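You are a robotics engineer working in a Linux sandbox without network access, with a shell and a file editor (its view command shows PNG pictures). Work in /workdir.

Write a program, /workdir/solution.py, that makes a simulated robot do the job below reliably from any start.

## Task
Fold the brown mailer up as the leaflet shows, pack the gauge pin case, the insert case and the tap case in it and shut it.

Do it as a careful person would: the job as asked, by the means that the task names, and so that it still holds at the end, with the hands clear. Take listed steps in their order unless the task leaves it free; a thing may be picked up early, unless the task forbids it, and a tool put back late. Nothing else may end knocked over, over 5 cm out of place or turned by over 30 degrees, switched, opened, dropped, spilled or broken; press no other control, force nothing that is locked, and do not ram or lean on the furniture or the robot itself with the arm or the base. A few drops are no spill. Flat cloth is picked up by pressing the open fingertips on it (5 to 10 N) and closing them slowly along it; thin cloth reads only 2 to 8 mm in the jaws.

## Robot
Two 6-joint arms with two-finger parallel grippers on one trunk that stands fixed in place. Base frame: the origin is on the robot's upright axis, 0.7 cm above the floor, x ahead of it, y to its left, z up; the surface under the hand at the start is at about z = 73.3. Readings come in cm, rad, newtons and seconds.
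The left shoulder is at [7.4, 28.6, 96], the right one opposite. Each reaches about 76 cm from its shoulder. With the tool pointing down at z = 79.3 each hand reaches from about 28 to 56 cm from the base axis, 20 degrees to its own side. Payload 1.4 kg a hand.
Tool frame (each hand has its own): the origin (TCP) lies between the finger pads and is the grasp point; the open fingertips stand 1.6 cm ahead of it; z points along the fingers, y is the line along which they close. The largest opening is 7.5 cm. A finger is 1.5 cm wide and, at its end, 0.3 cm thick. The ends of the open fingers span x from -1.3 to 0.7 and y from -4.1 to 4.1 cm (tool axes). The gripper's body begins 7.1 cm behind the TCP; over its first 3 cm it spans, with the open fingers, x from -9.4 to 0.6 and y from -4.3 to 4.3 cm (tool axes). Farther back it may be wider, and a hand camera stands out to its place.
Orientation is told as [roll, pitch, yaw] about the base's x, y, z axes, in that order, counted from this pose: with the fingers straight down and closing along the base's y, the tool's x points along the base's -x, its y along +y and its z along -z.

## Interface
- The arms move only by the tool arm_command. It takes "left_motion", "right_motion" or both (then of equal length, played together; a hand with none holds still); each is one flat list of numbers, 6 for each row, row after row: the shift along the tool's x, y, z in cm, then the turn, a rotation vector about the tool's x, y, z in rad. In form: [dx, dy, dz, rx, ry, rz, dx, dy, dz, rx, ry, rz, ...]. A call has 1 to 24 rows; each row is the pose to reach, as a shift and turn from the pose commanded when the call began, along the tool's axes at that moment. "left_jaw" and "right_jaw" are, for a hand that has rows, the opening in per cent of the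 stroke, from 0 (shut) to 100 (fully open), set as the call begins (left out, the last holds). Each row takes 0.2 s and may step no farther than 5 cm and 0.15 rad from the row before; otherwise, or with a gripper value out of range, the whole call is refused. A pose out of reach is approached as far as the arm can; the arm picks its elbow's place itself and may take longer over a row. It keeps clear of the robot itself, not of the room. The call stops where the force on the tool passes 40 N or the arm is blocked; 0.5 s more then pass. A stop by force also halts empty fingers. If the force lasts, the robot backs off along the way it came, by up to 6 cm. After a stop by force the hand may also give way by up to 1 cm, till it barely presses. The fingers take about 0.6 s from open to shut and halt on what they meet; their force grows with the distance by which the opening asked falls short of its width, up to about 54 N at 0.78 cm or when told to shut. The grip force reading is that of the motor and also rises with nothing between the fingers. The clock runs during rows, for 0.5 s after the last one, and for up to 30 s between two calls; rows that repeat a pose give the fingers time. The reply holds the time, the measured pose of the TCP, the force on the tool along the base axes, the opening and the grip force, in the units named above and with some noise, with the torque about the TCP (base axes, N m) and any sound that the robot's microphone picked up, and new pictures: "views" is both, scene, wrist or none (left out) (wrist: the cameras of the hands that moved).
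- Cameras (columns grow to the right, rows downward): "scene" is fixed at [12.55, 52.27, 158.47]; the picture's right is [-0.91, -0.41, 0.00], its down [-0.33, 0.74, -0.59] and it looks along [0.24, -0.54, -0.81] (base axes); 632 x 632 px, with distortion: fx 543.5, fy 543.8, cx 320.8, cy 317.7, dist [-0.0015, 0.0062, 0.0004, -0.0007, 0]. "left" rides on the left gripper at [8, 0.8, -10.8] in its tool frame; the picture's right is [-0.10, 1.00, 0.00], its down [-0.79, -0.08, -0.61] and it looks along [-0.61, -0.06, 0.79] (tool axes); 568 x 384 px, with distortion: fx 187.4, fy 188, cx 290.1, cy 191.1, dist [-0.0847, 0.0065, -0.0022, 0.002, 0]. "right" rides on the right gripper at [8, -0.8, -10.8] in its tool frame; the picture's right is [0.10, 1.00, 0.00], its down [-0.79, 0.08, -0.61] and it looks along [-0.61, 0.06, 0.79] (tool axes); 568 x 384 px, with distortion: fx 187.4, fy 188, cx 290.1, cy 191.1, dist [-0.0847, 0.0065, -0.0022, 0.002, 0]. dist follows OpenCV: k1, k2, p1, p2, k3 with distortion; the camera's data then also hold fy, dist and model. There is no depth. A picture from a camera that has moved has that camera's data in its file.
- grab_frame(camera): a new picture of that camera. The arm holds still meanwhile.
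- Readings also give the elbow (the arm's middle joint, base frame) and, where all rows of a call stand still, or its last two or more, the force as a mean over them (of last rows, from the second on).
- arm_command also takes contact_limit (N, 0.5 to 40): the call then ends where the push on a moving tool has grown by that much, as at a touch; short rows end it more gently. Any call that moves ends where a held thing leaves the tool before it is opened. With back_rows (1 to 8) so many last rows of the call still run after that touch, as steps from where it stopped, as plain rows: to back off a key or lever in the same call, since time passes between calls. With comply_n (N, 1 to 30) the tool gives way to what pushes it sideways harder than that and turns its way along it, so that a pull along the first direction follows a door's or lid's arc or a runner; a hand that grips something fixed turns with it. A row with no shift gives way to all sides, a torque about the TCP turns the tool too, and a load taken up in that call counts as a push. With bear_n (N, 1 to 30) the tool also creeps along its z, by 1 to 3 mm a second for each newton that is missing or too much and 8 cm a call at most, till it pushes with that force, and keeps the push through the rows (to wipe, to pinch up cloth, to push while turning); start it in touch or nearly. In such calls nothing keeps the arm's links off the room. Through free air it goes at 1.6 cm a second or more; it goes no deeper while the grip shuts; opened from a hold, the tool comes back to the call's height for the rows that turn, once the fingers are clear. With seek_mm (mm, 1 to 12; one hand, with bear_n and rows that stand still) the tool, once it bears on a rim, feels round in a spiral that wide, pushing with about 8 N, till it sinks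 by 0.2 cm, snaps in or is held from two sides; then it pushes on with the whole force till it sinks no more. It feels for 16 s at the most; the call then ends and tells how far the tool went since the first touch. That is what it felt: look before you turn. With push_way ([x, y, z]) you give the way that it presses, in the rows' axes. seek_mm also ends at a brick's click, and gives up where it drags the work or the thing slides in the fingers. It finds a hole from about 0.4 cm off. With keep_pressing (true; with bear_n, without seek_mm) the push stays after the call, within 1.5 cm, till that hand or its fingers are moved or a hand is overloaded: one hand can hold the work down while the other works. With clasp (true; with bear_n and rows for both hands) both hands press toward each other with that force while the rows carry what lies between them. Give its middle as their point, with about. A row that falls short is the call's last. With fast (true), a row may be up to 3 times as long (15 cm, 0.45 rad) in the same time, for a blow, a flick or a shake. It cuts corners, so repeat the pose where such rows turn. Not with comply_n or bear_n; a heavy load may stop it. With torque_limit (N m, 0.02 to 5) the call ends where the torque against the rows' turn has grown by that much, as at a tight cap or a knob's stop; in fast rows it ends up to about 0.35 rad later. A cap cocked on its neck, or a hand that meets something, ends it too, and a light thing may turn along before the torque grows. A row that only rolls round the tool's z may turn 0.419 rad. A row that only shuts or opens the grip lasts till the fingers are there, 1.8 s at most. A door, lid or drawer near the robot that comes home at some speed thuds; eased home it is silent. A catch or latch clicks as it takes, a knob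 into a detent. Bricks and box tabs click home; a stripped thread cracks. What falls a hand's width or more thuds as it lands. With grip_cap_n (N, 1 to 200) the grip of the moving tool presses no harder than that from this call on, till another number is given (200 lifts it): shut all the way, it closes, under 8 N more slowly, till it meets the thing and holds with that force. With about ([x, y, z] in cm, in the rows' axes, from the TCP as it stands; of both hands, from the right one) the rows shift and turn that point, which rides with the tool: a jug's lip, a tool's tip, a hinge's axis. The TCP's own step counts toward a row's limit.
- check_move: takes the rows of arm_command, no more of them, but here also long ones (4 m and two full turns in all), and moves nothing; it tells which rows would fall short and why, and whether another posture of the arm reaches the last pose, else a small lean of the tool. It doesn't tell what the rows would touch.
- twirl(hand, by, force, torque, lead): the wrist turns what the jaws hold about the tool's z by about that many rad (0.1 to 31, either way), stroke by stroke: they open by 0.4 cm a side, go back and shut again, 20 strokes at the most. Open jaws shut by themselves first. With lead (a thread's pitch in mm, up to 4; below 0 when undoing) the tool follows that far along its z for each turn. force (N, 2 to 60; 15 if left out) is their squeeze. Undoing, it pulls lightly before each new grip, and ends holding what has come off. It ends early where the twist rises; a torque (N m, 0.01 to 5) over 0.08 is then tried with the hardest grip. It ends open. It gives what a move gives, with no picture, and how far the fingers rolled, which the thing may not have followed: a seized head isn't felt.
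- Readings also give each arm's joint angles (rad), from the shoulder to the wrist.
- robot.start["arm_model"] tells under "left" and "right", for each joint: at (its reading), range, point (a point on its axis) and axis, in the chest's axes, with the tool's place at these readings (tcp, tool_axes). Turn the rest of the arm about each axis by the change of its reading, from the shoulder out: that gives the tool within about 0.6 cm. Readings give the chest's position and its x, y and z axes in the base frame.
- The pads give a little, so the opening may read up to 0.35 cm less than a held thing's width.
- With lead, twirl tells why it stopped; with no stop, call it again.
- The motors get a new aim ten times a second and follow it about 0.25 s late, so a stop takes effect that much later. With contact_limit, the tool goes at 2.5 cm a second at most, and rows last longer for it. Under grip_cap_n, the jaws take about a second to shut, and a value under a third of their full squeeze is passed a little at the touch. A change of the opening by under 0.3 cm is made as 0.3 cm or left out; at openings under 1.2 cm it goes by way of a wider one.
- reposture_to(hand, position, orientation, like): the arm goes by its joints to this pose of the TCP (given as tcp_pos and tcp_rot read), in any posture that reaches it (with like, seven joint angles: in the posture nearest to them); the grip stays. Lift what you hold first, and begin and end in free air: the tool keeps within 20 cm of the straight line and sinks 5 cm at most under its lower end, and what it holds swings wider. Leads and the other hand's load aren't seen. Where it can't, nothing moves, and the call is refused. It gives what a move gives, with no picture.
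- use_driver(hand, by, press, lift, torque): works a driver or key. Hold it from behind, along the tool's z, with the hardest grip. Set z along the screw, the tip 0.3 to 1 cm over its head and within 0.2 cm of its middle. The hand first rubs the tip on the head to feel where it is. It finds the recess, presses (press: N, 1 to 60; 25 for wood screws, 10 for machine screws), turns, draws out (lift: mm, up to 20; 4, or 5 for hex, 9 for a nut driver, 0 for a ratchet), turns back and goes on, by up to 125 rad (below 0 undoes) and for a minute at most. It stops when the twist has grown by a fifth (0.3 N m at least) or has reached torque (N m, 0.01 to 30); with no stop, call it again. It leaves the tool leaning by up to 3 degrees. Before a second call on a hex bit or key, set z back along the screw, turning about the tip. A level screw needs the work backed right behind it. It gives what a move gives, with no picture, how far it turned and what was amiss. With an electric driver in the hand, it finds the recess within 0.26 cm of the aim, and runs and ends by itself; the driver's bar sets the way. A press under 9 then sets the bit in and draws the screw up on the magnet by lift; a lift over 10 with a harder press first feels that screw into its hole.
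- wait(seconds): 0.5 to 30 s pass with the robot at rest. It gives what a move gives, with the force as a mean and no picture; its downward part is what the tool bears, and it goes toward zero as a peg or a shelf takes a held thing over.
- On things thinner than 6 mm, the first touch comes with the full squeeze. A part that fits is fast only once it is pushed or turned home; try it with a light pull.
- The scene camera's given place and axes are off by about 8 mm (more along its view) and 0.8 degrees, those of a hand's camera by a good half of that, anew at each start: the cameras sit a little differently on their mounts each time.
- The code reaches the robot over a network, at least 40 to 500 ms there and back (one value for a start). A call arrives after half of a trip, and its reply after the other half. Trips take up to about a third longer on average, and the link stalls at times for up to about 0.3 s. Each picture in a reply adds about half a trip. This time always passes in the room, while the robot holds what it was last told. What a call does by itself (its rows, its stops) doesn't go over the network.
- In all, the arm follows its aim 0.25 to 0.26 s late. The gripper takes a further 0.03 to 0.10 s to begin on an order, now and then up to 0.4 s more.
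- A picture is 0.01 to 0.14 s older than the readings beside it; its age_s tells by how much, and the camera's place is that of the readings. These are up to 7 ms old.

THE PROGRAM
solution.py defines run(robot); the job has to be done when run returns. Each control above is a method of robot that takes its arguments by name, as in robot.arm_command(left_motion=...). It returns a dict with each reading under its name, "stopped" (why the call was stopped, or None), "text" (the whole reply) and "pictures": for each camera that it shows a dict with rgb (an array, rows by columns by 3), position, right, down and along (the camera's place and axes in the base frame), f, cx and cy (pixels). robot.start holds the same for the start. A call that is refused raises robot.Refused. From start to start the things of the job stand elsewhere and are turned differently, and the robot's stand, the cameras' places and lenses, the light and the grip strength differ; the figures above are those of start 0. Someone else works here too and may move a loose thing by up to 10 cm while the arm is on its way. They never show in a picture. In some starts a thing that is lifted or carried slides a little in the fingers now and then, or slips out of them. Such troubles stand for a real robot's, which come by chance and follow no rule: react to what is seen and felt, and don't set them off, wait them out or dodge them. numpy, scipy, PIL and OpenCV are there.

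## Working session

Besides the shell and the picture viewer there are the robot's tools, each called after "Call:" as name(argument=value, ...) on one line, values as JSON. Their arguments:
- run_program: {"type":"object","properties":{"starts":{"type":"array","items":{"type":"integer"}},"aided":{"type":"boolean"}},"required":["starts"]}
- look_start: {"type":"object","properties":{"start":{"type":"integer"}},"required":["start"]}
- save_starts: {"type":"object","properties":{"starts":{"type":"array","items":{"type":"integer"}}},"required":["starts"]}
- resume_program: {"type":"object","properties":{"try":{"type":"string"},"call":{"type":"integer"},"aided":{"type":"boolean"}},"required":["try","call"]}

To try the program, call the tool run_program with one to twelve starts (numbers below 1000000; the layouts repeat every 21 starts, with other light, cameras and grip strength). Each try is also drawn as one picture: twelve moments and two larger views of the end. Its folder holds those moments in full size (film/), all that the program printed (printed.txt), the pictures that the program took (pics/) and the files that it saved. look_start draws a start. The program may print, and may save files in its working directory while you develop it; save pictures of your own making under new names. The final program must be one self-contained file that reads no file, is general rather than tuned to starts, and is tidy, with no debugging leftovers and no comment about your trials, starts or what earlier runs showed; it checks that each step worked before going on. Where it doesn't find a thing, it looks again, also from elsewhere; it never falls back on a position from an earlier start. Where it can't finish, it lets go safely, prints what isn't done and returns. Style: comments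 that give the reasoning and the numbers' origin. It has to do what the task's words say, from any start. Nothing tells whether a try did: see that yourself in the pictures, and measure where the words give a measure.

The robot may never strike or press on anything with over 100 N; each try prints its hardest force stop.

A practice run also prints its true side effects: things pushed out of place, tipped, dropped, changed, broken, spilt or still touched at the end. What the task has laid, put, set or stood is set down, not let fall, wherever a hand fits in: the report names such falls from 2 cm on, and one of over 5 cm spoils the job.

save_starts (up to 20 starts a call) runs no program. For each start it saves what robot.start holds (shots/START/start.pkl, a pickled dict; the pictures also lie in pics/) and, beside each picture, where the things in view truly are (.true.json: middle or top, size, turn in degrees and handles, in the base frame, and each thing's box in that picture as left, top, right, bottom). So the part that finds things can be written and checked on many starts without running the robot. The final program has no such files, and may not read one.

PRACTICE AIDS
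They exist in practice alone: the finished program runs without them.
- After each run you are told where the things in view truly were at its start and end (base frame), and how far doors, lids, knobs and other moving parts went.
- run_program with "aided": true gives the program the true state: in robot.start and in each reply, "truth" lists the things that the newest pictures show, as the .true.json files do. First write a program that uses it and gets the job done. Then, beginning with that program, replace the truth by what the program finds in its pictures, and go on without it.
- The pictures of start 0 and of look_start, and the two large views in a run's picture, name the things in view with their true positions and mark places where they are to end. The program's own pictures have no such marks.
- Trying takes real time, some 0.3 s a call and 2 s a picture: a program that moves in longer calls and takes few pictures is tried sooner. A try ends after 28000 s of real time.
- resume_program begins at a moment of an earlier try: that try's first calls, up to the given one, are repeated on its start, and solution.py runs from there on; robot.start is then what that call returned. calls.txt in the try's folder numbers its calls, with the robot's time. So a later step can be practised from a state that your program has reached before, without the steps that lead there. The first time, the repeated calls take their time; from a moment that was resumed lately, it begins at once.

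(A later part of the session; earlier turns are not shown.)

```bash
cd /workdir; cat src/c_motion.py
```

```text
# ------------------------------------------------------------------ moving

# The joints are springs with friction. Each stops short of its aim by LAG (rad) and gives way
# by 1 rad for STIFFNESS (N cm), so aims are set ahead by the lag and by the load to be borne.
LAG = vec(5.5, 20, 14, 14, 13.5, 13) / 1000
STIFFNESS = vec(8000, 8000, 8000, 1200, 1000, 1000)
FINGERS_DOWN = np.diag([-1.0, 1.0, -1.0])
CHEST_LOW, CHEST_HIGH = vec(-10, -42, 84), vec(16, 42, 89.5)
ARM_GAP = 2.0   # the robot refuses to bring its arms much nearer to each other than this


def between(a, b, share):
    return Pose(a.p + (b.p - a.p) * share, a.R @ turn(turn_of(a.R.T @ b.R) * share),
                a.push + (b.push - a.push) * share, a.twist + (b.twist - a.twist) * share)


def apart(a, b):
    return norm(a.p - b.p), norm(turn_of(a.R.T @ b.R))


def shifted(pose, by):
    return Pose(pose.p + by, pose.R)


def gap_between(spheres, others):
    centres = spheres[..., :3]
    square = dot(centres, centres)[..., None] - 2 * centres @ others[:, :3].T + dot(others[:, :3], others[:, :3])
    return ((np.sqrt(abs(square)) - others[:, 3]).min(-1, initial=99) - spheres[..., 3]).min(-1)


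def card_gap(spheres, mailer):
    return (mailer.distance(spheres[..., :3]).min(-1) - spheres[..., 3]).min(-1)


def chest_gap(spheres):
    return (norm(spheres[..., :3] - np.clip(spheres[..., :3], CHEST_LOW, CHEST_HIGH)) - spheres[..., 3]).min(-1)


class Arm:
    """What one arm reads, where it is wanted, and what it has been told for that."""

    def __init__(self, side, reply):
        self.side = side
        self.read(reply)
        self.told = self.goal = self.reading
        self.loaded = self.q.copy()
        self.heading = np.zeros(6)
        self.lead = np.array([-LAG, LAG])
        self.load = np.zeros((0, 4))   # beads of a case in the jaws, in the tip's axes
        self.case = None               # its name, and the slant of the grip
        self.anchor = None             # where the hand took hold of the mailer

    def read(self, reply):
        R = Rotation.from_euler("xyz", reply[self.side + "_tcp_rot"]).as_matrix() @ FINGERS_DOWN
        self.reading = Pose(reply[self.side + "_tcp_pos"] + TIP * R[:, 2], R)
        self.q = np.delete(reply[self.side + "_joint angles"], 2)   # the third entry is no real joint
        self.opening = reply[self.side + "_gripper_width"]
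        self.force = np.array(reply[self.side + "_wrist_force"])

    def ahead(self):
        return self.lead.mean(0) + self.heading * (self.lead[1] - self.lead[0]) / 2

    def aim_for(self, goal, offset):
        """The pose to command next so that the hand truly comes to the goal."""
        q, room = joints_for(self.side, goal.p, goal.R)
        if room < -0.03:
            raise Trouble(f"the {self.side} hand cannot reach {goal.p.round()}")
        loaded = q - offset + jacobian(self.side, q).T @ np.r_[goal.push, goal.twist] / STIFFNESS
        self.heading = np.clip(self.heading + (loaded - self.loaded) / 0.003, -1, 1)
        self.loaded, self.goal = loaded, goal
        return Pose(*chain(self.side, np.clip(loaded + self.ahead(), Q_LOW + 0.01, Q_HIGH - 0.01))[:2])

    def learn(self, in_the_open):
        """Corrects the lead by what is still missing after a move. A miss too large for friction means
        a touch; in the open it means that the robot, after a stop, counts from a pose of its own."""
        miss = self.loaded - self.q
        if abs(miss).max() < 0.03:
            self.lead += 0.8 * miss * [self.heading < -0.9, self.heading > 0.9]
            middle = np.clip(self.lead.mean(0), -0.025, 0.025)
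            half = np.clip((self.lead[1] - self.lead[0]) / 2, 0.5 * LAG, 1.8 * LAG)
            self.lead = np.array([middle - half, middle + half])
        elif in_the_open:
            self.lead = np.array([-LAG, LAG])
            self.told = Pose(*chain(self.side, self.q + self.ahead())[:2])


class Cell:
    """The robot together with what is known of its surroundings."""

    def __init__(self, robot):
        self.robot = robot
        self.arms = {side: Arm(side, robot.start) for side in SIDE}
        self.tracker = Tracker(robot.start, {side: arm.reading for side, arm in self.arms.items()})
        self.bench = self.tracker.bench
        self.obstacles = {"leaflet": np.zeros((0, 4))}
        self.cases, self.inside = {}, {}
        self.free = np.ones(PLAN.shape[:2], bool)   # where on the bench things may lie
        self.match = 0.0                            # how much of the mailer's outline the last look found
        self.clicks = 0
        self.take(robot.start)

    @property
    def mailer(self):
        return self.tracker.mailer

    def take(self, reply):
        self.reply = reply
        self.clicks += "click" in reply["text"]
        for side, arm in self.arms.items():
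            arm.read(reply)

    def joints(self, side):
        return self.arms[side].q + self.tracker.offset(side)

    def pose(self, side):
        """Where the hand truly is, as far as is known."""
        return Pose(*chain(side, self.joints(side))[:2])

    def beads(self, side):
        return arm_beads(side, self.joints(side), self.arms[side].opening)

    def views(self, *cameras):
        for side, arm in self.arms.items():
            self.tracker.moved_to(side, arm.q)
        spheres = np.vstack([self.beads(side) for side in SIDE])
        return [self.tracker.view(name, self.robot.grab_frame(camera=name)["pictures"][name], spheres)
                for name in cameras or ("left", "right", "scene")]

    def move(self, paths, speed=5.0, jaws=None, **options):
        """Takes hands along straight lines through their lists of poses, in step, at so many
        cm/s (a radian counts as 14 cm). jaws gives openings in cm. False if the robot stopped."""
        jaws = jaws or {}
        legs = max(len(path) for path in paths.values())
        aims = {side: [self.arms[side].told] for side in paths}
        for leg in range(legs):
            ends = {side: (self.arms[side].goal, path[min(leg, len(path) - 1)]) for side, path in paths.items()}
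            length = max(max(apart(a, b)[0] + 0.3 * norm(a.push - b.push), 14 * apart(a, b)[1])
                         for a, b in ends.values())
            count = int(length / (0.2 * speed)) + 1
            for share in np.arange(1, count + 1) / count:
                steps = {side: (aims[side][-1], self.arms[side].aim_for(between(a, b, share), self.tracker.offset(side)))
                         for side, (a, b) in ends.items()}
                # A row may step 5 cm and 0.15 rad at most.
                parts = int(max(max(apart(a, b)[0] / 4.5, apart(a, b)[1] / 0.135) for a, b in steps.values())) + 1
                for side, (a, b) in steps.items():
                    aims[side] += [between(a, b, k / parts) for k in range(1, parts + 1)]
        aims = {side: rows[1:] for side, rows in aims.items()}
        while any(aims.values()):
            # Rotation vectors get ambiguous near half a turn, so a call turns by 2 rad at most.
            count = min([24] + [k for side, rows in aims.items() for k, row in enumerate(rows[:24])
                                if apart(self.arms[side].told, row)[1] > 2])
            if not self.send({side: rows[:count] for side, rows in aims.items()}, jaws, options):
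                return False
            aims, jaws = {side: rows[count:] for side, rows in aims.items()}, {}
        return True

    def send(self, aims, jaws, options):
        call = {side + "_jaw": float(np.clip(100 * opening / STROKE, 0, 100)) for side, opening in jaws.items()}
        for side, rows in aims.items():
            p, R = self.arms[side].told[:2]
            call[side + "_motion"] = [float(v) for row in rows for v in np.r_[
                (row.p - TIP * row.R[:, 2] - p + TIP * R[:, 2]) @ R, turn_of(R.T @ row.R)]]
        try:
            self.take(self.robot.arm_command(**call, **options))
        except self.robot.Refused as refusal:
            raise Trouble(f"a move was refused: {refusal}") from refusal
        cut_short = bool(self.reply["stopped"]) or "out of reach" in self.reply["text"]
        for side, rows in aims.items():
            arm = self.arms[side]
            arm.told = rows[-1]
            if self.reply["stopped"] or f"{side} hand out of reach" in self.reply["text"]:
                arm.told, arm.goal, arm.loaded = arm.reading, self.pose(side), arm.q
        return not cut_short

    def grip(self, side, opening, **options):
        """Sets the jaws and gives them a second."""
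        self.move({side: [self.arms[side].goal] * 4}, jaws={side: opening}, **options)
        return self.arms[side].opening

    def wait(self, seconds):
        self.take(self.robot.wait(seconds=seconds))

    def settle(self, *sides, within=0.12):
        """Works off what friction has left of a move through free air."""
        for attempt in range(4):
            off = [side for side in sides if apart(self.pose(side), self.arms[side].goal)[0] > within]
            for side in off:
                arm = self.arms[side]
                arm.learn(self.clearance(side, self.joints(side), arm.opening) > 2)
                wanted = joints_for(side, *arm.goal[:2])[0] - self.tracker.offset(side)
                arm.heading = np.where(abs(wanted - arm.q) > 0.002, np.sign(wanted - arm.q), arm.heading)
                arm.loaded = wanted
            if not off:
                return
            self.move({side: [self.arms[side].goal] * 2 for side in off})

    def clearance(self, side, q, opening):
        """The least gap between an arm at the postures q and all else."""
        spheres = arm_beads(side, q, opening, self.arms[side].load)
        others = np.vstack([self.beads(OTHER[side]) + [0, 0, 0, ARM_GAP - 1.5], *self.obstacles.values()])
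        return np.min([chest_gap(spheres), gap_between(spheres, others), self.work_gap(spheres, self.mailer)], 0)

    def bench_gap(self, spheres):
        return (spheres[..., 2] - spheres[..., 3]).min(-1) - self.bench.z

    def work_gap(self, spheres, mailer):
        return np.minimum(self.bench_gap(spheres), card_gap(spheres, mailer))

    def route(self, side, start, end, opening):
        """Postures from start to end that keep 2.5 cm from everything, except next to the two ends."""
        tight = self.clearance(side, np.array([start, end]), opening)

        def line(a, b, step=0.035):
            return np.linspace(a, b, int(norm((a - b) * [1, 1, 1, 0.6, 0.5, 0.3]) / step) + 2)

        def free(a, b):
            for q in (line(a, b, 0.15), line(a, b)):
                need = np.minimum(tight[0] + 5 * norm(q - start), tight[1] + 5 * norm(q - end)) - 0.4
                if (self.clearance(side, q, opening) < np.minimum(need, 2.5)).any():
                    return False
            return True

        # Two trees of free straight lines grow from the ends till one line joins them.
        rng = np.random.default_rng(0)
        trees, way = ([[start]], [[end]]), [start, end] if free(start, end) else None
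        for attempt in range(600):
            if way:
                break
            own, other = trees[attempt % 2], trees[1 - attempt % 2]
            branch = own[rng.integers(len(own))]
            toward = (PARKED, (start + end) / 2)[rng.integers(2)]
            q = branch[-1] + (toward - branch[-1]) * rng.random() + rng.normal(0, rng.uniform(0.05, 0.45), 6)
            q = np.clip(q, Q_LOW + 0.08, Q_HIGH - 0.08)
            if free(branch[-1], q):
                own.append(branch + [q])
                partner = min(other, key=lambda known: norm(known[-1] - q))
                if free(q, partner[-1]):
                    way = (own[-1] + partner[::-1])[::1 - 2 * (attempt % 2)]
        if not way:
            raise Trouble(f"no free way for the {side} hand")
        k = 1
        while k < len(way) - 1:
            if free(way[k - 1], way[k + 1]):
                del way[k]
            else:
                k += 1
        return np.concatenate([line(a, b, 0.06)[1:] for a, b in zip(way, way[1:])])

    def doorstep(self, side, pose, opening):
        """A pose with more room round it than a tight one has, a straight step away."""
        ways = unit([-pose.R[:, 2], *(way for way in itertools.product((-1, 0, 1), (-1, 0, 1), (0, 1)) if any(way))])
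        q, room = joints_for(side, pose.p + ways[:, None] * np.linspace(0, 3.5, 6)[:, None], pose.R)
        gaps = np.where(room > 0, self.clearance(side, q, opening), -9)
        best = np.argmax(gaps.mean(1) + 3 * gaps[:, 1:].min(1))
        return shifted(pose, 3.5 * ways[best]) if gaps[best, 0] < min(3, gaps[best, -1] - 0.5) else pose

    def travel(self, side, goal, opening=None):
        """Takes a hand through free air to a pose, around whatever is in the way."""
        arm, here = self.arms[side], self.pose(side)
        q, room = joints_for(side, goal.p, goal.R)
        if room < 0:
            raise Trouble(f"the {side} hand cannot reach {goal.p.round()}")
        width = max(arm.opening, opening or 0)
        first, last = self.doorstep(side, here, arm.opening), self.doorstep(side, goal, width)
        start, end = (np.clip(joints_for(side, pose.p, pose.R)[0], Q_LOW, Q_HIGH) for pose in (first, last))
        way = chain(side, self.route(side, start, end, width))
        self.tracker.moved_to(side, q - self.tracker.offset(side))
        legs = [([first], 8, {})] * (first is not here)
        legs += [([Pose(p, R) for p, R in zip(way.p, way.R)], 22, {} if opening is None else {side: opening})]
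        for path, speed, jaws in legs + [([goal], 8, {})] * (last is not goal):
            if not self.move({side: path}, speed, jaws):
                raise Trouble(f"the {side} hand was stopped on its way")
        self.settle(side, within=0.8)


# A posture high up on the arm's own side, from which its camera overlooks the middle of the bench.
PARKED = joints_for("left", vec(37, 17, 97), axes((0.3, -0.45, -1), (-0.6, 1, 0)))[0]
```

```bash
cd /workdir; cat src/f_walls.py; cat src/y_job.py
```

```text
# ------------------------------------------------------------------ the front and back walls

# A crease that is held folded for DWELL seconds keeps about 0.65 of what lay beyond its first
# 15 degrees. So a wall stays upright only after a fold to some 150 degrees.
ELASTIC, KEPT, DWELL = 15.0, 0.65, 15.0


def rest_after(angle):
    return KEPT * max(angle - ELASTIC, 0)


def crease_moment(angle, length):
    """What it takes (N cm) to fold a crease on at this angle; felt at the wrist on the front wall."""
    return length * np.interp(angle, (0, ELASTIC, 180), (0, 0.65, 1.8))


def expect_rest(cell, folded):
    cell.tracker.assume({name: max(rest_after(angle), cell.mailer.angles[name])
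                         for name, angle in folded.angles.items() if angle > cell.mailer.angles[name] + 5}, 8)


def pry_keys(mailer, along, camera, lean, top=62):
    """Raises the front wall's free edge. One open finger presses the floor down near the crease,
    the other squeezes against the cut edge, and the hand rolls over the first."""
    outward, beside, inside = vec(0, -1, 0), vec(camera, 0, 0), 0.8

    def key(roll, press, outer, lift=0.0):
        """outer is the part of the press that the outer finger bears."""
        angle = max(roll + np.degrees(np.arcsin(inside * sind(roll) / HEIGHT)), mailer.angles["front wall"])
        opening = inside * cosd(roll) + HEIGHT * cosd(angle - roll)
        half = opening / 2 * (cosd(roll) * outward + sind(roll) * UP)
        tip = vec(along, inside - HALF_DEPTH, lift + HALF_CARD + 0.25 * sind(max(roll, 0)) + 0.55 * sind(lean))
        fingers = cosd(lean) * (sind(roll) * outward - cosd(roll) * UP) - sind(lean) * beside
        return Key(mailer.pose(tip + half, fingers, beside, -press * UP, np.cross(half, UP) * (press - 2 * outer)),
                   opening + 0.9 * (roll < 0), mailer.bent({"front wall": angle}))

    # At -2.4 degrees one fingertip is on the card and the other on the bench. Both slide a little as
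    # the jaws shut, which evens out their load. 22 N then keep the inner one from sliding on.
    return [key(-2.4, 0, 0, 1.5), key(-2.4, 0, 0), key(-2.4, 18, 6), key(0, 22, 0),
            *(key(roll, 22, -2.5) for roll in np.linspace(4, top, 5))]


def pry(cell, way):
    side = way.side
    keys = approach(cell, way)
    follow(cell, side, keys[1:3]); hand(cell,side,'press')
    cell.grip(side, 0, grip_cap_n=16); hand(cell,side,f'squeeze {cell.reply[side+"_grasp_force"]}')
    follow(cell, side, keys[3:], 6); hand(cell,side,'top')
    cell.wait(DWELL); snap(cell,'top',side)
    # Rolled back this far, the outer finger lets the wall spring back without pressing it down.
    cell.move({side: [keys[-3].pose]}, 8, {side: STROKE})
    withdraw(cell, side, 3)
    expect_rest(cell, keys[-1].mailer)


def twist_keys(mailer, name, grasp, start, yielding=0, top=154):
    """Folds a pinched wall over, pressing down so that the bench takes the crease's moment."""
    keys = []
    for angle in np.linspace(start, top, 7):
        shape = mailer.bent({grasp.panel: -yielding * max(angle - 90, 0) / (top - 90), name: angle})
        keys.append(Key(grasp_pose(shape, grasp, 0, 8, crease_moment(angle, 19) / 6), 0.3, shape))
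    shape = mailer.bent({name: 88})
    return keys + [Key(grasp_pose(shape, grasp, back), 2.6, shape) for back in (0, 4)]


def front_keys(mailer, along, slant, camera, least=30):
    grasp = Grasp("front wall", along, slant, camera)
    shape = mailer.bent({"front wall": max(mailer.angles["front wall"], least)})
    return [Key(grasp_pose(shape, grasp, back), 2.0, shape) for back in (4, 0)] \
        + twist_keys(mailer, "front wall", grasp, shape.angles["front wall"])


def twist(cell, side, keys):
    follow(cell, side, keys[:-2], 6)
    cell.wait(DWELL); hand(cell,side,'top'); snap(cell,'top',OTHER[side],side)
    cell.move({side: [shifted(key.pose, 0) for key in (keys[-4], keys[-2])]}, 7)
    withdraw(cell, side, 4, 2.6)
    cell.tracker.expect(keys[-1].mailer, 2)
    expect_rest(cell, keys[-3].mailer)


def raise_front_wall(cell):
    folds = ways(front_keys, slant=(75, 60, 90, 45), along=(-5, 5), camera=(-1, 1))
    angle = cell.mailer.angles["front wall"]
    if angle < 25:
        way = arrange(cell, ways(pry_keys, lean=(0, 12), along=(-5, 5), camera=(-1, 1)), folds); print('  pry',way.side,way.make.keywords)
        stand_by(cell, OTHER[way.side], way.make(cell.mailer))
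        pry(cell, way)
        look(cell, anywhere("front wall", 0, 60), shift=2)
    else:
        way = arrange(cell, folds); print('  fold',way.side,way.make.keywords)
        stand_by(cell, OTHER[way.side], way.make(cell.mailer))
        keys = approach(cell, way)
        follow(cell, way.side, keys[1:2]); hand(cell,way.side,'in')
        pinch(cell, way.side)
        twist(cell, way.side, keys[2:])
        cell.tracker.assume({f"{side} front ear": -15 for side in SIDE}, 10)
        look(cell, anywhere("front wall", angle - 5, 105), shift=2)
    tell(cell,f'{cell.match:.2f}')


FRONT_CREASE = vec(0, -HALF_DEPTH, 0)
SAG = 42.0   # by up to so much the front crease opens under the weight of the rest of the blank


def tipped(mailer, tilt, lift=0.0, **angles):
    return mailer.bent({name + " wall": angle for name, angle in angles.items()}).tilted((tilt, 0, 0), FRONT_CREASE, lift)


def back_keys(mailer, side, tilt, yielding, held):
    """The holder lifts the mailer by its front wall, which gives the other hand room to pinch a back
    ear: the lid leaves nothing else to take that wall by. The ear may yield at the end."""
    grasp = Grasp(side + " back ear", -12.5 * SIDE[side], 42, -SIDE[side])
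    rest = mailer.angles["back wall"]
    shown = tipped(mailer, tilt - rest, 5, front=mailer.angles["front wall"] - SAG)
    down = tipped(mailer, 45 - rest, front=min(85 - rest, mailer.angles["front wall"]))
    keys = [Key(grasp_pose(shape, grasp, back), opening, shape, grasp_pose(shape, held))
            for shape, back, opening in ((shown, 8, 3.5), (shown, 0, 3.5), (down, 0, 0.3))]
    for share in (0.3, 0.6, 0.85):
        shape = tipped(mailer, (45 - rest) * (1 - share), back=rest + (60 - rest) * share)
        keys.append(Key(grasp_pose(shape, grasp, 0, 1.5, 2 * HALF_DEPTH), 0.3, shape))
    return hold_keys(mailer, held) + keys + twist_keys(mailer, "back wall", grasp, 60, yielding)


def back_ways():
    return [way for side, s in SIDE.items() for way in ways(
        partial(back_keys, side=side), [side], yielding=(30, 45), tilt=(25, 35),
        held=[Grasp("front wall", 3.0 * s, slant, camera) for slant in (60, 80) for camera in (-s, s)])]


def hold_up(cell, holder, key):
    """Lifts the mailer by its front wall, and sees how far the rest of it sags."""
    follow(cell, holder, holding([key]))
    cell.settle(holder, within=0.3); hand(cell,holder,'tipped')
    cell.tracker.expect(key.mailer, 0.5)
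    cell.tracker.assume({"front wall": key.mailer.angles["front wall"]})
    shapes = [tipped(key.mailer, more, front=key.mailer.angles["front wall"] + more) for more in range(-30, 31, 3)]
    hanging = cell.tracker.likeliest(cell.views(), shapes, ~CARRIED["front wall"]); tell(cell,f"hanging {hanging.angles['front wall']:.0f}")
    cell.tracker.expect(hanging, 0.5)
    cell.tracker.assume({name: hanging.angles[name] for name in ("front wall", "back wall", "lid")}, 4)


def raise_back_wall(cell):
    way = arrange(cell, back_ways()); print('  back',way.side,way.make.keywords)
    side, holder = way.side, OTHER[way.side]
    keys = take_hold(cell, way).make(cell.mailer)
    hold_up(cell, holder, keys[0])
    look(cell, shift=1.5); tell(cell,f'tipped {cell.match:.2f}')
    reach = approach(cell, Way(side, lambda mailer: [
        Key(riding(key.pose, side + " back ear", key.mailer, mailer), key.opening, mailer) for key in keys[:2]]))
    tell(cell,f'near {cell.match:.2f}')
    follow(cell, side, reach[1:]); hand(cell,side,'in')
    pinch(cell, side)
    cell.move({side: [keys[2].pose], holder: [keys[2].hold]})
    cell.tracker.expect(keys[2].mailer, 1)
    cell.tracker.assume({"front wall": keys[3].mailer.angles["front wall"]})
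    withdraw(cell, holder, 4, 2.6)
    stand_by(cell, holder, keys); snap(cell,'alone',holder,side)
    twist(cell, side, keys[3:])
    cell.tracker.assume({f"{side} back ear": -8 for side in SIDE}, 10)
    cell.tracker.assume({"lid": 0}, 6)
    look(cell, anywhere("back wall", 40, 105), shift=2)
    tell(cell,f'{cell.match:.2f}')


# ------------------------------------------------------------------ the job

# A step is worked at till it is seen to be done. Its doubts are those to look into after trouble.
Step = namedtuple("Step", "what done work doubts")
ATTEMPTS = 8


def folded_to(name, least):
    return lambda cell: cell.mailer.angles[name] > least


def job():
    """The steps in the leaflet's order. The cases go in before the lid's flaps bar the way."""
    def crease(name, least, work, low=-20):
        return Step("fold the " + name, folded_to(name, least), work, [anywhere(name, low, 110)])

    yield crease("front wall", 74, raise_front_wall, 0)
    yield crease("back wall", 74, raise_back_wall, 0)
    for side, wall in itertools.product(SIDE, ("front", "back")):
        yield crease(f"{side} {wall} ear", 68, partial(fold_ear, side=side, wall=wall))
    for side in SIDE:
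        yield Step(f"lock the {side} side wall", folded_to(side + " outer wall", 80), partial(fold_side, side=side), [side_states(side)])
    for name in [*SLOTS] * 2:   # a later case may shift an earlier one
        yield Step("pack the " + name, partial(is_packed, name=name), partial(pack, name=name), [])
    for side in SIDE:
        yield crease(side + " lid wing", 86, partial(fold_wing, side=side))
    yield crease(TUCK, 48, fold_tuck)
    yield Step("shut the lid", folded_to("lid", 85), shut_lid, [LID_STATES])


def seek_case(cell, name):
    """Looks over the bench from one place after another till a case is seen."""
    for x, y, swing in ((48, 28, 10), (48, 46, -20), (66, 15, 20), (40, 0, 35), (30, 40, -45)):
        for side in sorted(SIDE, key=lambda side: -SIDE[side] * cell.cases.get(name, cell.mailer).p[1]):
            try:
                cell.travel(side, watching(cell, side, vec(x, SIDE[side] * y, 0), swing))
            except Trouble:
                continue
            if find_case(cell, cell.views(side), name):
                return tellcase(cell,name)
    raise Trouble(f"the {name} is nowhere to be seen")


def find_cases(cell, views):
    for name in CASES:
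        if name not in cell.inside and not find_case(cell, views, name):
            seek_case(cell, name)


def clear_hands(cell):
    """Lets go of everything, the holding hand last and only once the mailer is back on the bench."""
    for side in sorted(SIDE, key=lambda side: cell.arms[side].anchor is not None):
        arm = cell.arms[side]
        if arm.case and arm.opening > 1.1:
            put_aside(cell, side)
        arm.load, arm.case = np.zeros((0, 4)), None
        if arm.anchor:
            cell.move({side: [arm.anchor]})
        if arm.anchor or cell.clearance(side, cell.joints(side), arm.opening) < 1:
            withdraw(cell, side, 4, max(arm.opening, 2.4))
    cell.tracker.reset(cell.tracker.AT["lift"], 0, 0.002)
    for side in sorted(SIDE, key=lambda side: -SIDE[side] * cell.pose(side).p[1]):
        stand_by(cell, side)


def carry_out(cell, step):
    """True once the step is done."""
    upset = False
    for attempt in range(ATTEMPTS):
        try:
            if upset:
                clear_hands(cell)
                find_cases(cell, look(cell, *step.doubts, shift=3)); tell(cell,f'recovered {cell.match:.2f}')
                upset = False
            if step.done(cell):
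                return True
            step.work(cell); mark(cell,step.what)
        except Trouble as trouble:
            print(f"{step.what}: {trouble}"); print('TROUBLE',traceback.format_exc().count('\n'),[l.split(' in ')[-1] for l in traceback.format_exc().split('\n') if 'File' in l])
            upset = True
    return not upset and step.done(cell)
```

```bash
cd /workdir/dev; cat dry.py dryall.sh xa.py mk.py harness.py rm.py ed.py env.py
```

```text
# kinematic dry run of solution.py with pictures rendered from the model: dry.py start
import runpy,sys,os,pickle,numpy as np
from common import load
d,T=load(int(sys.argv[1])); os.makedirs('/workdir/tmp/d'+sys.argv[1],exist_ok=True); os.chdir('/workdir/tmp/d'+sys.argv[1]); g={'__name__':'sol'}; exec(compile(open('/workdir/solution.py').read(),'solution.py','exec'),g); globals().update({k:v for k,v in g.items() if k!='print'})
class Dry:
    Refused=RuntimeError
    def __init__(s):
        s.start=s.d=d; m=T['brown mailer']; s.m=Mailer(vec(*m['centre']),turn(np.radians(m['yaw'])*UP)); s.c=Cell(s)
        if 'STATE' in g:
            restore(s.c,base64.b64decode(STATE)); s.m=s.c.mailer
        s.P={h:a.told for h,a in s.c.arms.items()}; s.start=s.arm_command()
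    def arm_command(s,**k):
        e=s.d=dict(s.d,stopped=None,text=''); e['time_s']+=.5+.2*max([0]+[len(k.get(h+'_motion',[]))//6 for h in SIDE])
        if k: e['pictures']={}
        for h in SIDE:
            p,R=s.P[h][:2]
            if h+'_motion' in k:
                m=np.array(k[h+'_motion'][-6:]); Q=R@turn(m[3:]); p,R=p-TIP*R[:,2]+R@m[:3]+TIP*Q[:,2],Q; s.P[h]=Pose(p,R)
            q=joints_for(h,p,R)[0]; q=np.clip(np.delete(e[h+'_joint angles'],2),q-LAG,q+LAG); p,R=chain(h,q)[:2]
            e[h+'_joint angles']=np.insert(q,2,0); e[h+'_tcp_pos']=p-TIP*R[:,2]; e[h+'_tcp_rot']=Rotation.from_matrix(R@FINGERS_DOWN).as_euler('xyz')
            if h+'_jaw' in k: e[h+'_gripper_width']=max(2.5 if k.get('grip_cap_n')==CASE_GRIP else .26,k[h+'_jaw']*.075)
        return e
    def wait(s,**k): return s.d
    def grab_frame(s,camera):
        if hasattr(g['CELL'],'free'): s.m=g['CELL'].mailer; s.c.tracker=g['CELL'].tracker
        v=View(camera,d['pictures'][camera]); v.q=np.delete(s.d.get(camera+'_joint angles',np.zeros(7)),2); s.c.tracker.aim(v)
        uv=np.stack(np.meshgrid(np.arange(.5,v.light.shape[1],2),np.arange(.5,v.light.shape[0],2)),-1)
        hit=np.isfinite(card_hits(s.m,v.p,v.rays(uv).reshape(-1,3))[0]).reshape(uv.shape[:2]); im=cv2.resize(np.uint8(np.where(hit[...,None],[180,155,120],[165,165,165])),None,fx=2,fy=2)
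        if camera in SIDE:
            a=chain(camera,v.q+s.c.tracker.offset(camera))
            for sg in (1,-1): cv2.fillConvexPoly(im,cv2.convexHull(np.int32(16*v.project(a.p+((vec((0.55,0.03,0),(0.55,0.2,0),(0.6,0.65,-2.4),(-2.8,0,-2.4),(-0.7,0,-0.15))+[0,s.d[camera+'_gripper_width']/2,0])*[1,sg,1])@a.R.T))),(30,30,30),cv2.LINE_AA,4)
        return dict(pictures={camera:{**d['pictures'][camera],'rgb':im}},text='',stopped=None)
def real(t):
    v=t.view('scene',d['pictures']['scene'],np.vstack([arm_beads(h,np.delete(d[h+'_joint angles'],2),7.5)+[0,0,0,2] for h in SIDE])); return v
def rw(t,h):
    k=t.posture[h]; t.posture[h]=np.delete(d[h+'_joint angles'],2); v=t.view(h,d['pictures'][h],np.vstack([arm_beads(h,np.delete(d[h+'_joint angles'],2),7.5) for h in SIDE])); t.posture[h]=k; return v
_e,_l=g['find_bench_edge'],g['find_leaflet']
g['find_bench_edge']=lambda t,V:_e(t,[real(t)]+[rw(t,h) for h in SIDE]); g['find_leaflet']=lambda c,v:_l(c,real(c.tracker))
def fc(c,V,n):
    if n not in c.cases: c.cases[n]=Case(vec(*T[n]['centre'][:2],c.bench.z),np.radians(T[n]['yaw'])) if n in T else Case(vec(45,45 if 'ins' in n else -45,c.bench.z),0)
    c.obstacles[n]=case_beads(n,c.cases[n]); return True
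g['find_case']=fc
_ld=g['lay_down']
def ld(c,side,name,keys):
    k=[key for key in keys if key.opening == keys[0].opening][-1]; y=k.pose.R[:,1]
    c.cases[name]=Case(vec(*k.pose.p[:2],c.bench.z+.3*in_box(c.mailer,k.pose.p)),np.arctan2(y[1],y[0])+np.pi/2); _ld(c,side,name,keys)
g['lay_down']=ld
_fo=g['follow']
def fo(c,side,keys,*a,**k):
    _fo(c,side,keys,*a,**k)
    if sys._getframe(1).f_code.co_name=='fetch':
        n=sys._getframe(1).f_locals['name']; c.cases[n]=Case(vec(*keys[-1].pose.p[:2],c.bench.z),c.cases[n].yaw)
g['follow']=fo
g['Tracker'].choose=lambda *a:None
run(Dry())
# dry-runs the given layouts, two at a time
cd /workdir/dev; for i in "$@"; do echo $i; done | xargs -P2 -I{} sh -c 'OMP_NUM_THREADS=1 OPENBLAS_NUM_THREADS=1 timeout 500 python3 dry.py {} > ../tmp/err{}.txt 2>&1'
for i in "$@"; do echo "$i: drags $(grep -c '^  drag' ../tmp/d$i/out.txt) carries $(grep -c '^  carry' ../tmp/d$i/out.txt) picks $(grep -c '^  pick' ../tmp/d$i/out.txt) $(grep edge ../tmp/d$i/out.txt) $(tail -2 ../tmp/d$i/out.txt | tr '\n' ' ')"; grep -B1 TROUBLE ../tmp/d$i/out.txt | grep -v '^--' | paste - - | uniq -c | cut -c1-220; cat ../tmp/err$i.txt | tail -3; done
def main(c):
    if 'STATE' not in globals():
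        survey(c); tell(c,'survey'); c.stage=0
        for n in CASES:
            if n not in c.cases: seek_case(c,n)
            else: tellcase(c,n)
        print('  edge',c.bench.edge,round(c.bench.slope,2),'leaflet',c.obstacles['leaflet'][:,0].min(initial=99)-3); mark(c,'survey')
    for k,step in list(enumerate(job()))[c.stage:globals().get('LAST',99)]:
        c.stage=k
        if not carry_out(c,step): print('GAVE UP',step.what); return
    print('DONE')
# usage: mk.py exp.py [run call]  -> solution.py = src + harness + exp (+ state of that mark)
import sys,glob,pickle,base64
s=''.join(open(f).read() for f in sorted(glob.glob('../src/[a-y]_*.py')))+open('harness.py').read()
if len(sys.argv)>2:
    r=sys.argv[2].split('_'); d=glob.glob(f'../runs/{int(r[0]):03d}_start'+(r[1] if r[1:] else '*'))[0]
    s+=f"CALL={sys.argv[3]}\nSTATE={base64.b64encode(pickle.load(open(d+'/marks.pkl','rb'))[int(sys.argv[3])])}\n"
open('../solution.py','w').write(s+open(sys.argv[1]).read())

import pickle,builtins,base64,traceback,zlib,time
np.set_printoptions(precision=2,suppress=True,linewidth=200)
OUT=open('out.txt','w')
def print(*a,**k): builtins.print(*a,file=OUT,flush=True,**k)
def short(n): return ''.join(w[0] for w in n.split()).upper() if n!='lid' else 'LID'
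class Spy:
    def __init__(s,r): s.r=r; s.start=r.start; s.Refused=r.Refused; s.log=[dict(r.start)]; s.n=globals().get('CALL',0); s.cell=None; s.marks={}; s.T={}; s.eat(r.start)
    def eat(s,d):
        for t in d.get('truth') or []: s.T[t['name'].replace('brown mailer ','')]=dict(t,n=s.n)
    def __getattr__(s,name):
        def f(**k):
            d=getattr(s.r,name)(**k); s.n+=1; s.eat(d); e=dict(d); e['n']=s.n
            if name=='grab_frame': e={**{a:b for a,b in s.cell.reply.items() if a!='pictures'},**e}; e['x']=s.cell.tracker.x.copy(); e['P']=s.cell.tracker.P.astype(float)
            e['pictures']={n:{**p,'rgb':cv2.imencode('.jpg',p['rgb'][...,::-1],[1,96,cv2.IMWRITE_JPEG_SAMPLING_FACTOR,cv2.IMWRITE_JPEG_SAMPLING_FACTOR_444])[1]} for n,p in (d.get('pictures') or {}).items()}
            s.log.append(e)
            odd=[l for l in d['text'].split('\n') if l and not l.startswith(('left_','right_','left j','right j','time','chest','stop','gripper_'))]
            if name=='arm_command' and (odd or d['stopped']): print('  !!',s.n,d['stopped'],*[o[:200] for o in odd])
            return d
        return f
import sys,types
sys.modules['solmod']=types.ModuleType('solmod'); Case.__module__='solmod'; sys.modules['solmod'].Case=Case
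def mark(c,name):
    r,rep=c.robot,c.reply; r.marks[r.n]=zlib.compress(pickle.dumps(dict(arms={h:{k:(tuple(v) if isinstance(v,Pose) else v) for k,v in a.__dict__.items()} for h,a in c.arms.items()},
        tr={k:v for k,v in c.tracker.__dict__.items() if k not in('mailer','bench')},bench=c.bench.__dict__,cell={k:v for k,v in c.__dict__.items() if k not in('robot','reply','arms','tracker','bench')})))
    print('== MARK',r.n,name,'t',rep['time_s'],'cpu',round(time.process_time()))
def restore(c,blob):
    S=pickle.loads(zlib.decompress(blob))
    for h,a in S['arms'].items(): c.arms[h].__dict__.update({k:(Pose(*v) if isinstance(v,tuple) else v) for k,v in a.items()})
    c.tracker.__dict__.update(S['tr']); c.bench.__dict__.update(S['bench']); c.__dict__.update(S['cell']); c.tracker.refresh()
def tell(c,tag=''):
    T=c.robot.T; m=T.get('brown mailer',{}); M=c.mailer
    print('  >>',c.robot.n,tag,M.p.round(1),round(np.degrees(M.place[2])),'|',*m.get('centre',[]),m.get('yaw'),m.get('tilt'),' '.join(f"{short(n)}={M.angles[n]:.0f}/{T.get(n,{}).get('now',np.nan):.0f}"+('?' if T.get(n,{}).get('n',-9)<c.robot.n-3 else '') for n in CREASES if abs(T.get(n,{}).get('now',0))>=3 or abs(M.angles[n])>=3))
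def hand(c,h,tag=''):
    M=c.mailer; p=c.pose(h); g=c.arms[h].goal
    print('   ',c.robot.n,h[0],tag,'at',((p.p-M.p)@M.R).round(1),'err',((p.p-g.p)@M.R).round(1),np.degrees(turn_of(p.R@g.R.T)@M.R).round(0),'F',(c.arms[h].force@M.R).round(0),'T',(np.array(c.reply[h+'_torque'])@M.R*100).round(0),'w',c.arms[h].opening)
def tellcase(c,n):
    t=c.robot.T.get(n,{}); k=c.cases[n]; M=c.mailer; m=c.robot.T.get('brown mailer',{})
    loc=lambda p,o,y:((np.array(p)-o)@turn(np.radians(y)*UP)).round(1)
    print('  cs',c.robot.n,n[:5],f'{c.match:.2f}',k.p[:2].round(1),round(np.degrees(k.yaw))%180,'|',t.get('centre'),t.get('yaw',0)%180,t.get('tilt'),*([loc(k.p,M.p,np.degrees(M.place[2])),loc(t['centre'],m['centre'],m['yaw'])] if t and m and in_box(M,k.p) else []))
def snap(c,tag='',*cams):
    c.views(*(cams or ['scene'])); tell(c,tag)
def run(robot):
    global CELL
    spy=Spy(robot); CELL=c=spy.cell=Cell(spy)
    if 'STATE' in globals(): restore(c,base64.b64decode(STATE)); c.take(robot.start)
    try: main(c); mark(c,'end')
    except Exception: print(*[l for l in traceback.format_exc().split("\n") if l.strip()[:1] not in "~^"][-7:],sep="\n")
    finally: pickle.dump(spy.log,open('log.pkl','wb')); pickle.dump(spy.marks,open('marks.pkl','wb'))
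_fit=Tracker.fit
def _spyfit(t,views,*a,**k):
    r=_fit(t,views,*a,**k)
    for v in views:
        if hasattr(v,'entry'): e=visible_edges(t.mailer,v); v.entry['edges']=(e.uv.astype(np.float32),e.silhouette)
    return r
Tracker.fit=_spyfit
_views=Cell.views
def _spyviews(c,*a):
    V=_views(c,*a)
    for v,e in zip(V,c.robot.log[-len(V):]): v.entry=e
    return V
Cell.views=_spyviews
exec(open('env.py').read())
from common import load
d,T=load(3)
class R: start=d
c=Cell(R); c.bench.edge=20; c.bench.z=74
def why(side,keys,first=FINGER_BEADS):
    q,room=joints_for(side,*stacked(keys))
    print(' room',room, 'ease',ease(c,side,*stacked(keys)))
    for sp,k,qq in zip(swept(side,keys),keys,q):
        s=sp[first:]; D=np.c_[k.mailer.distance(s[:,:3]),s[:,2]-c.bench.z]-s[:,3:]; i,j=np.unravel_index(D.argmin(),D.shape)
        print('  ',np.degrees(qq).round(),round(D.min(),1),i+first,(NAMES+['bench'])[j],chest_gap(sp).round(1))
if 0:
  m=Mailer(vec(42,0,74.15),turn(np.radians(-90)*UP),{'back wall':42})
  for w in ways(partial(wall_keys, name='back wall', start=44, top=147),['left'], end=(-13,), slant=(48, 40), yielding=(30,)):
    why(w.side,w.make(m))
def show(tag,angles,options,xs=(34,38,42,46,50),ys=(-16,-8,0,8,16),yaws=range(-130,-9,10)):
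    print(tag); print('    '+'   '.join([''.join('|' if w==-90 else ' ' for w in yaws)]*len(ys)))
    for x in xs:
        print(f'{x:3d} '+'   '.join(''.join('.' if r<0 else str(int(r)) for r in [max(joint_margin(c,w.side,w.make(Mailer(vec(x,y,74.15),turn(np.radians(a)*UP),angles))) for w in options) for a in yaws]) for y in ys))
import re
def sub(f,a,b):
    f='/workdir/src/'+f; s=open(f).read(); assert s.count(a)==1,(f,a,s.count(a)); open(f,'w').write(s.replace(a,b))
def redef(f,name,text):
    "replace a top-level def or a method"
    f='/workdir/src/'+f; s=open(f).read(); m=re.search(r'^( *)def '+name+r'\(',s,re.M); ind=m.group(1)
    e=re.search(r'\n+(?= {0,%d}\S)|\n*\Z'%len(ind),s[m.end():]); open(f,'w').write(s[:m.start()]+text.strip('\n')+s[m.end()+e.start():])
import pickle,glob,sys,time,os
from PIL import Image
for f in sorted(glob.glob('/workdir/src/[a-y]_*.py')): exec(compile(open(f).read(),f,'exec'))
np.set_printoptions(precision=2,suppress=True,linewidth=200)
def rq(d,h): return np.delete(d[h+'_joint angles'],2)
def rpose(d,h):
    R=Rotation.from_euler('xyz',d[h+'_tcp_rot']).as_matrix()@np.diag([-1.,1,-1]); return Pose(d[h+'_tcp_pos']+TIP*R[:,2],R)
def mkviews(t,d):
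    for h in SIDE: t.moved_to(h,rq(d,h))
    sp=np.vstack([arm_beads(h,rq(d,h)+t.offset(h),d[h+'_gripper_width']) for h in SIDE])
    return [t.view(n,p,sp) for n,p in d.get('pictures',{}).items()]
def overlay(m,v,mask=True):
    im=(255*(v.rgb/255)**.8).astype('uint8')
    if mask: im[::GRID,::GRID][v.clear<.5]=(0,160,255)
    e=visible_edges(m,v)
    for u,s in zip(e.uv,e.silhouette): cv2.circle(im,tuple(np.round(u).astype(int)),1,(255,0,0) if s else (0,0,255),-1)
    return im
def sheet(ims,cols,f='/workdir/tmp/a.png'):
    w=max(i.shape[1] for i in ims); rows=[ims[k:k+cols] for k in range(0,len(ims),cols)]
    W=Image.new('RGB',(w*cols,sum(max(i.shape[0] for i in r) for r in rows))); y=0
    for r in rows:
        for k,i in enumerate(r): W.paste(Image.fromarray(i),(k*w,y))
        y+=max(i.shape[0] for i in r)
    W.save(f)
```

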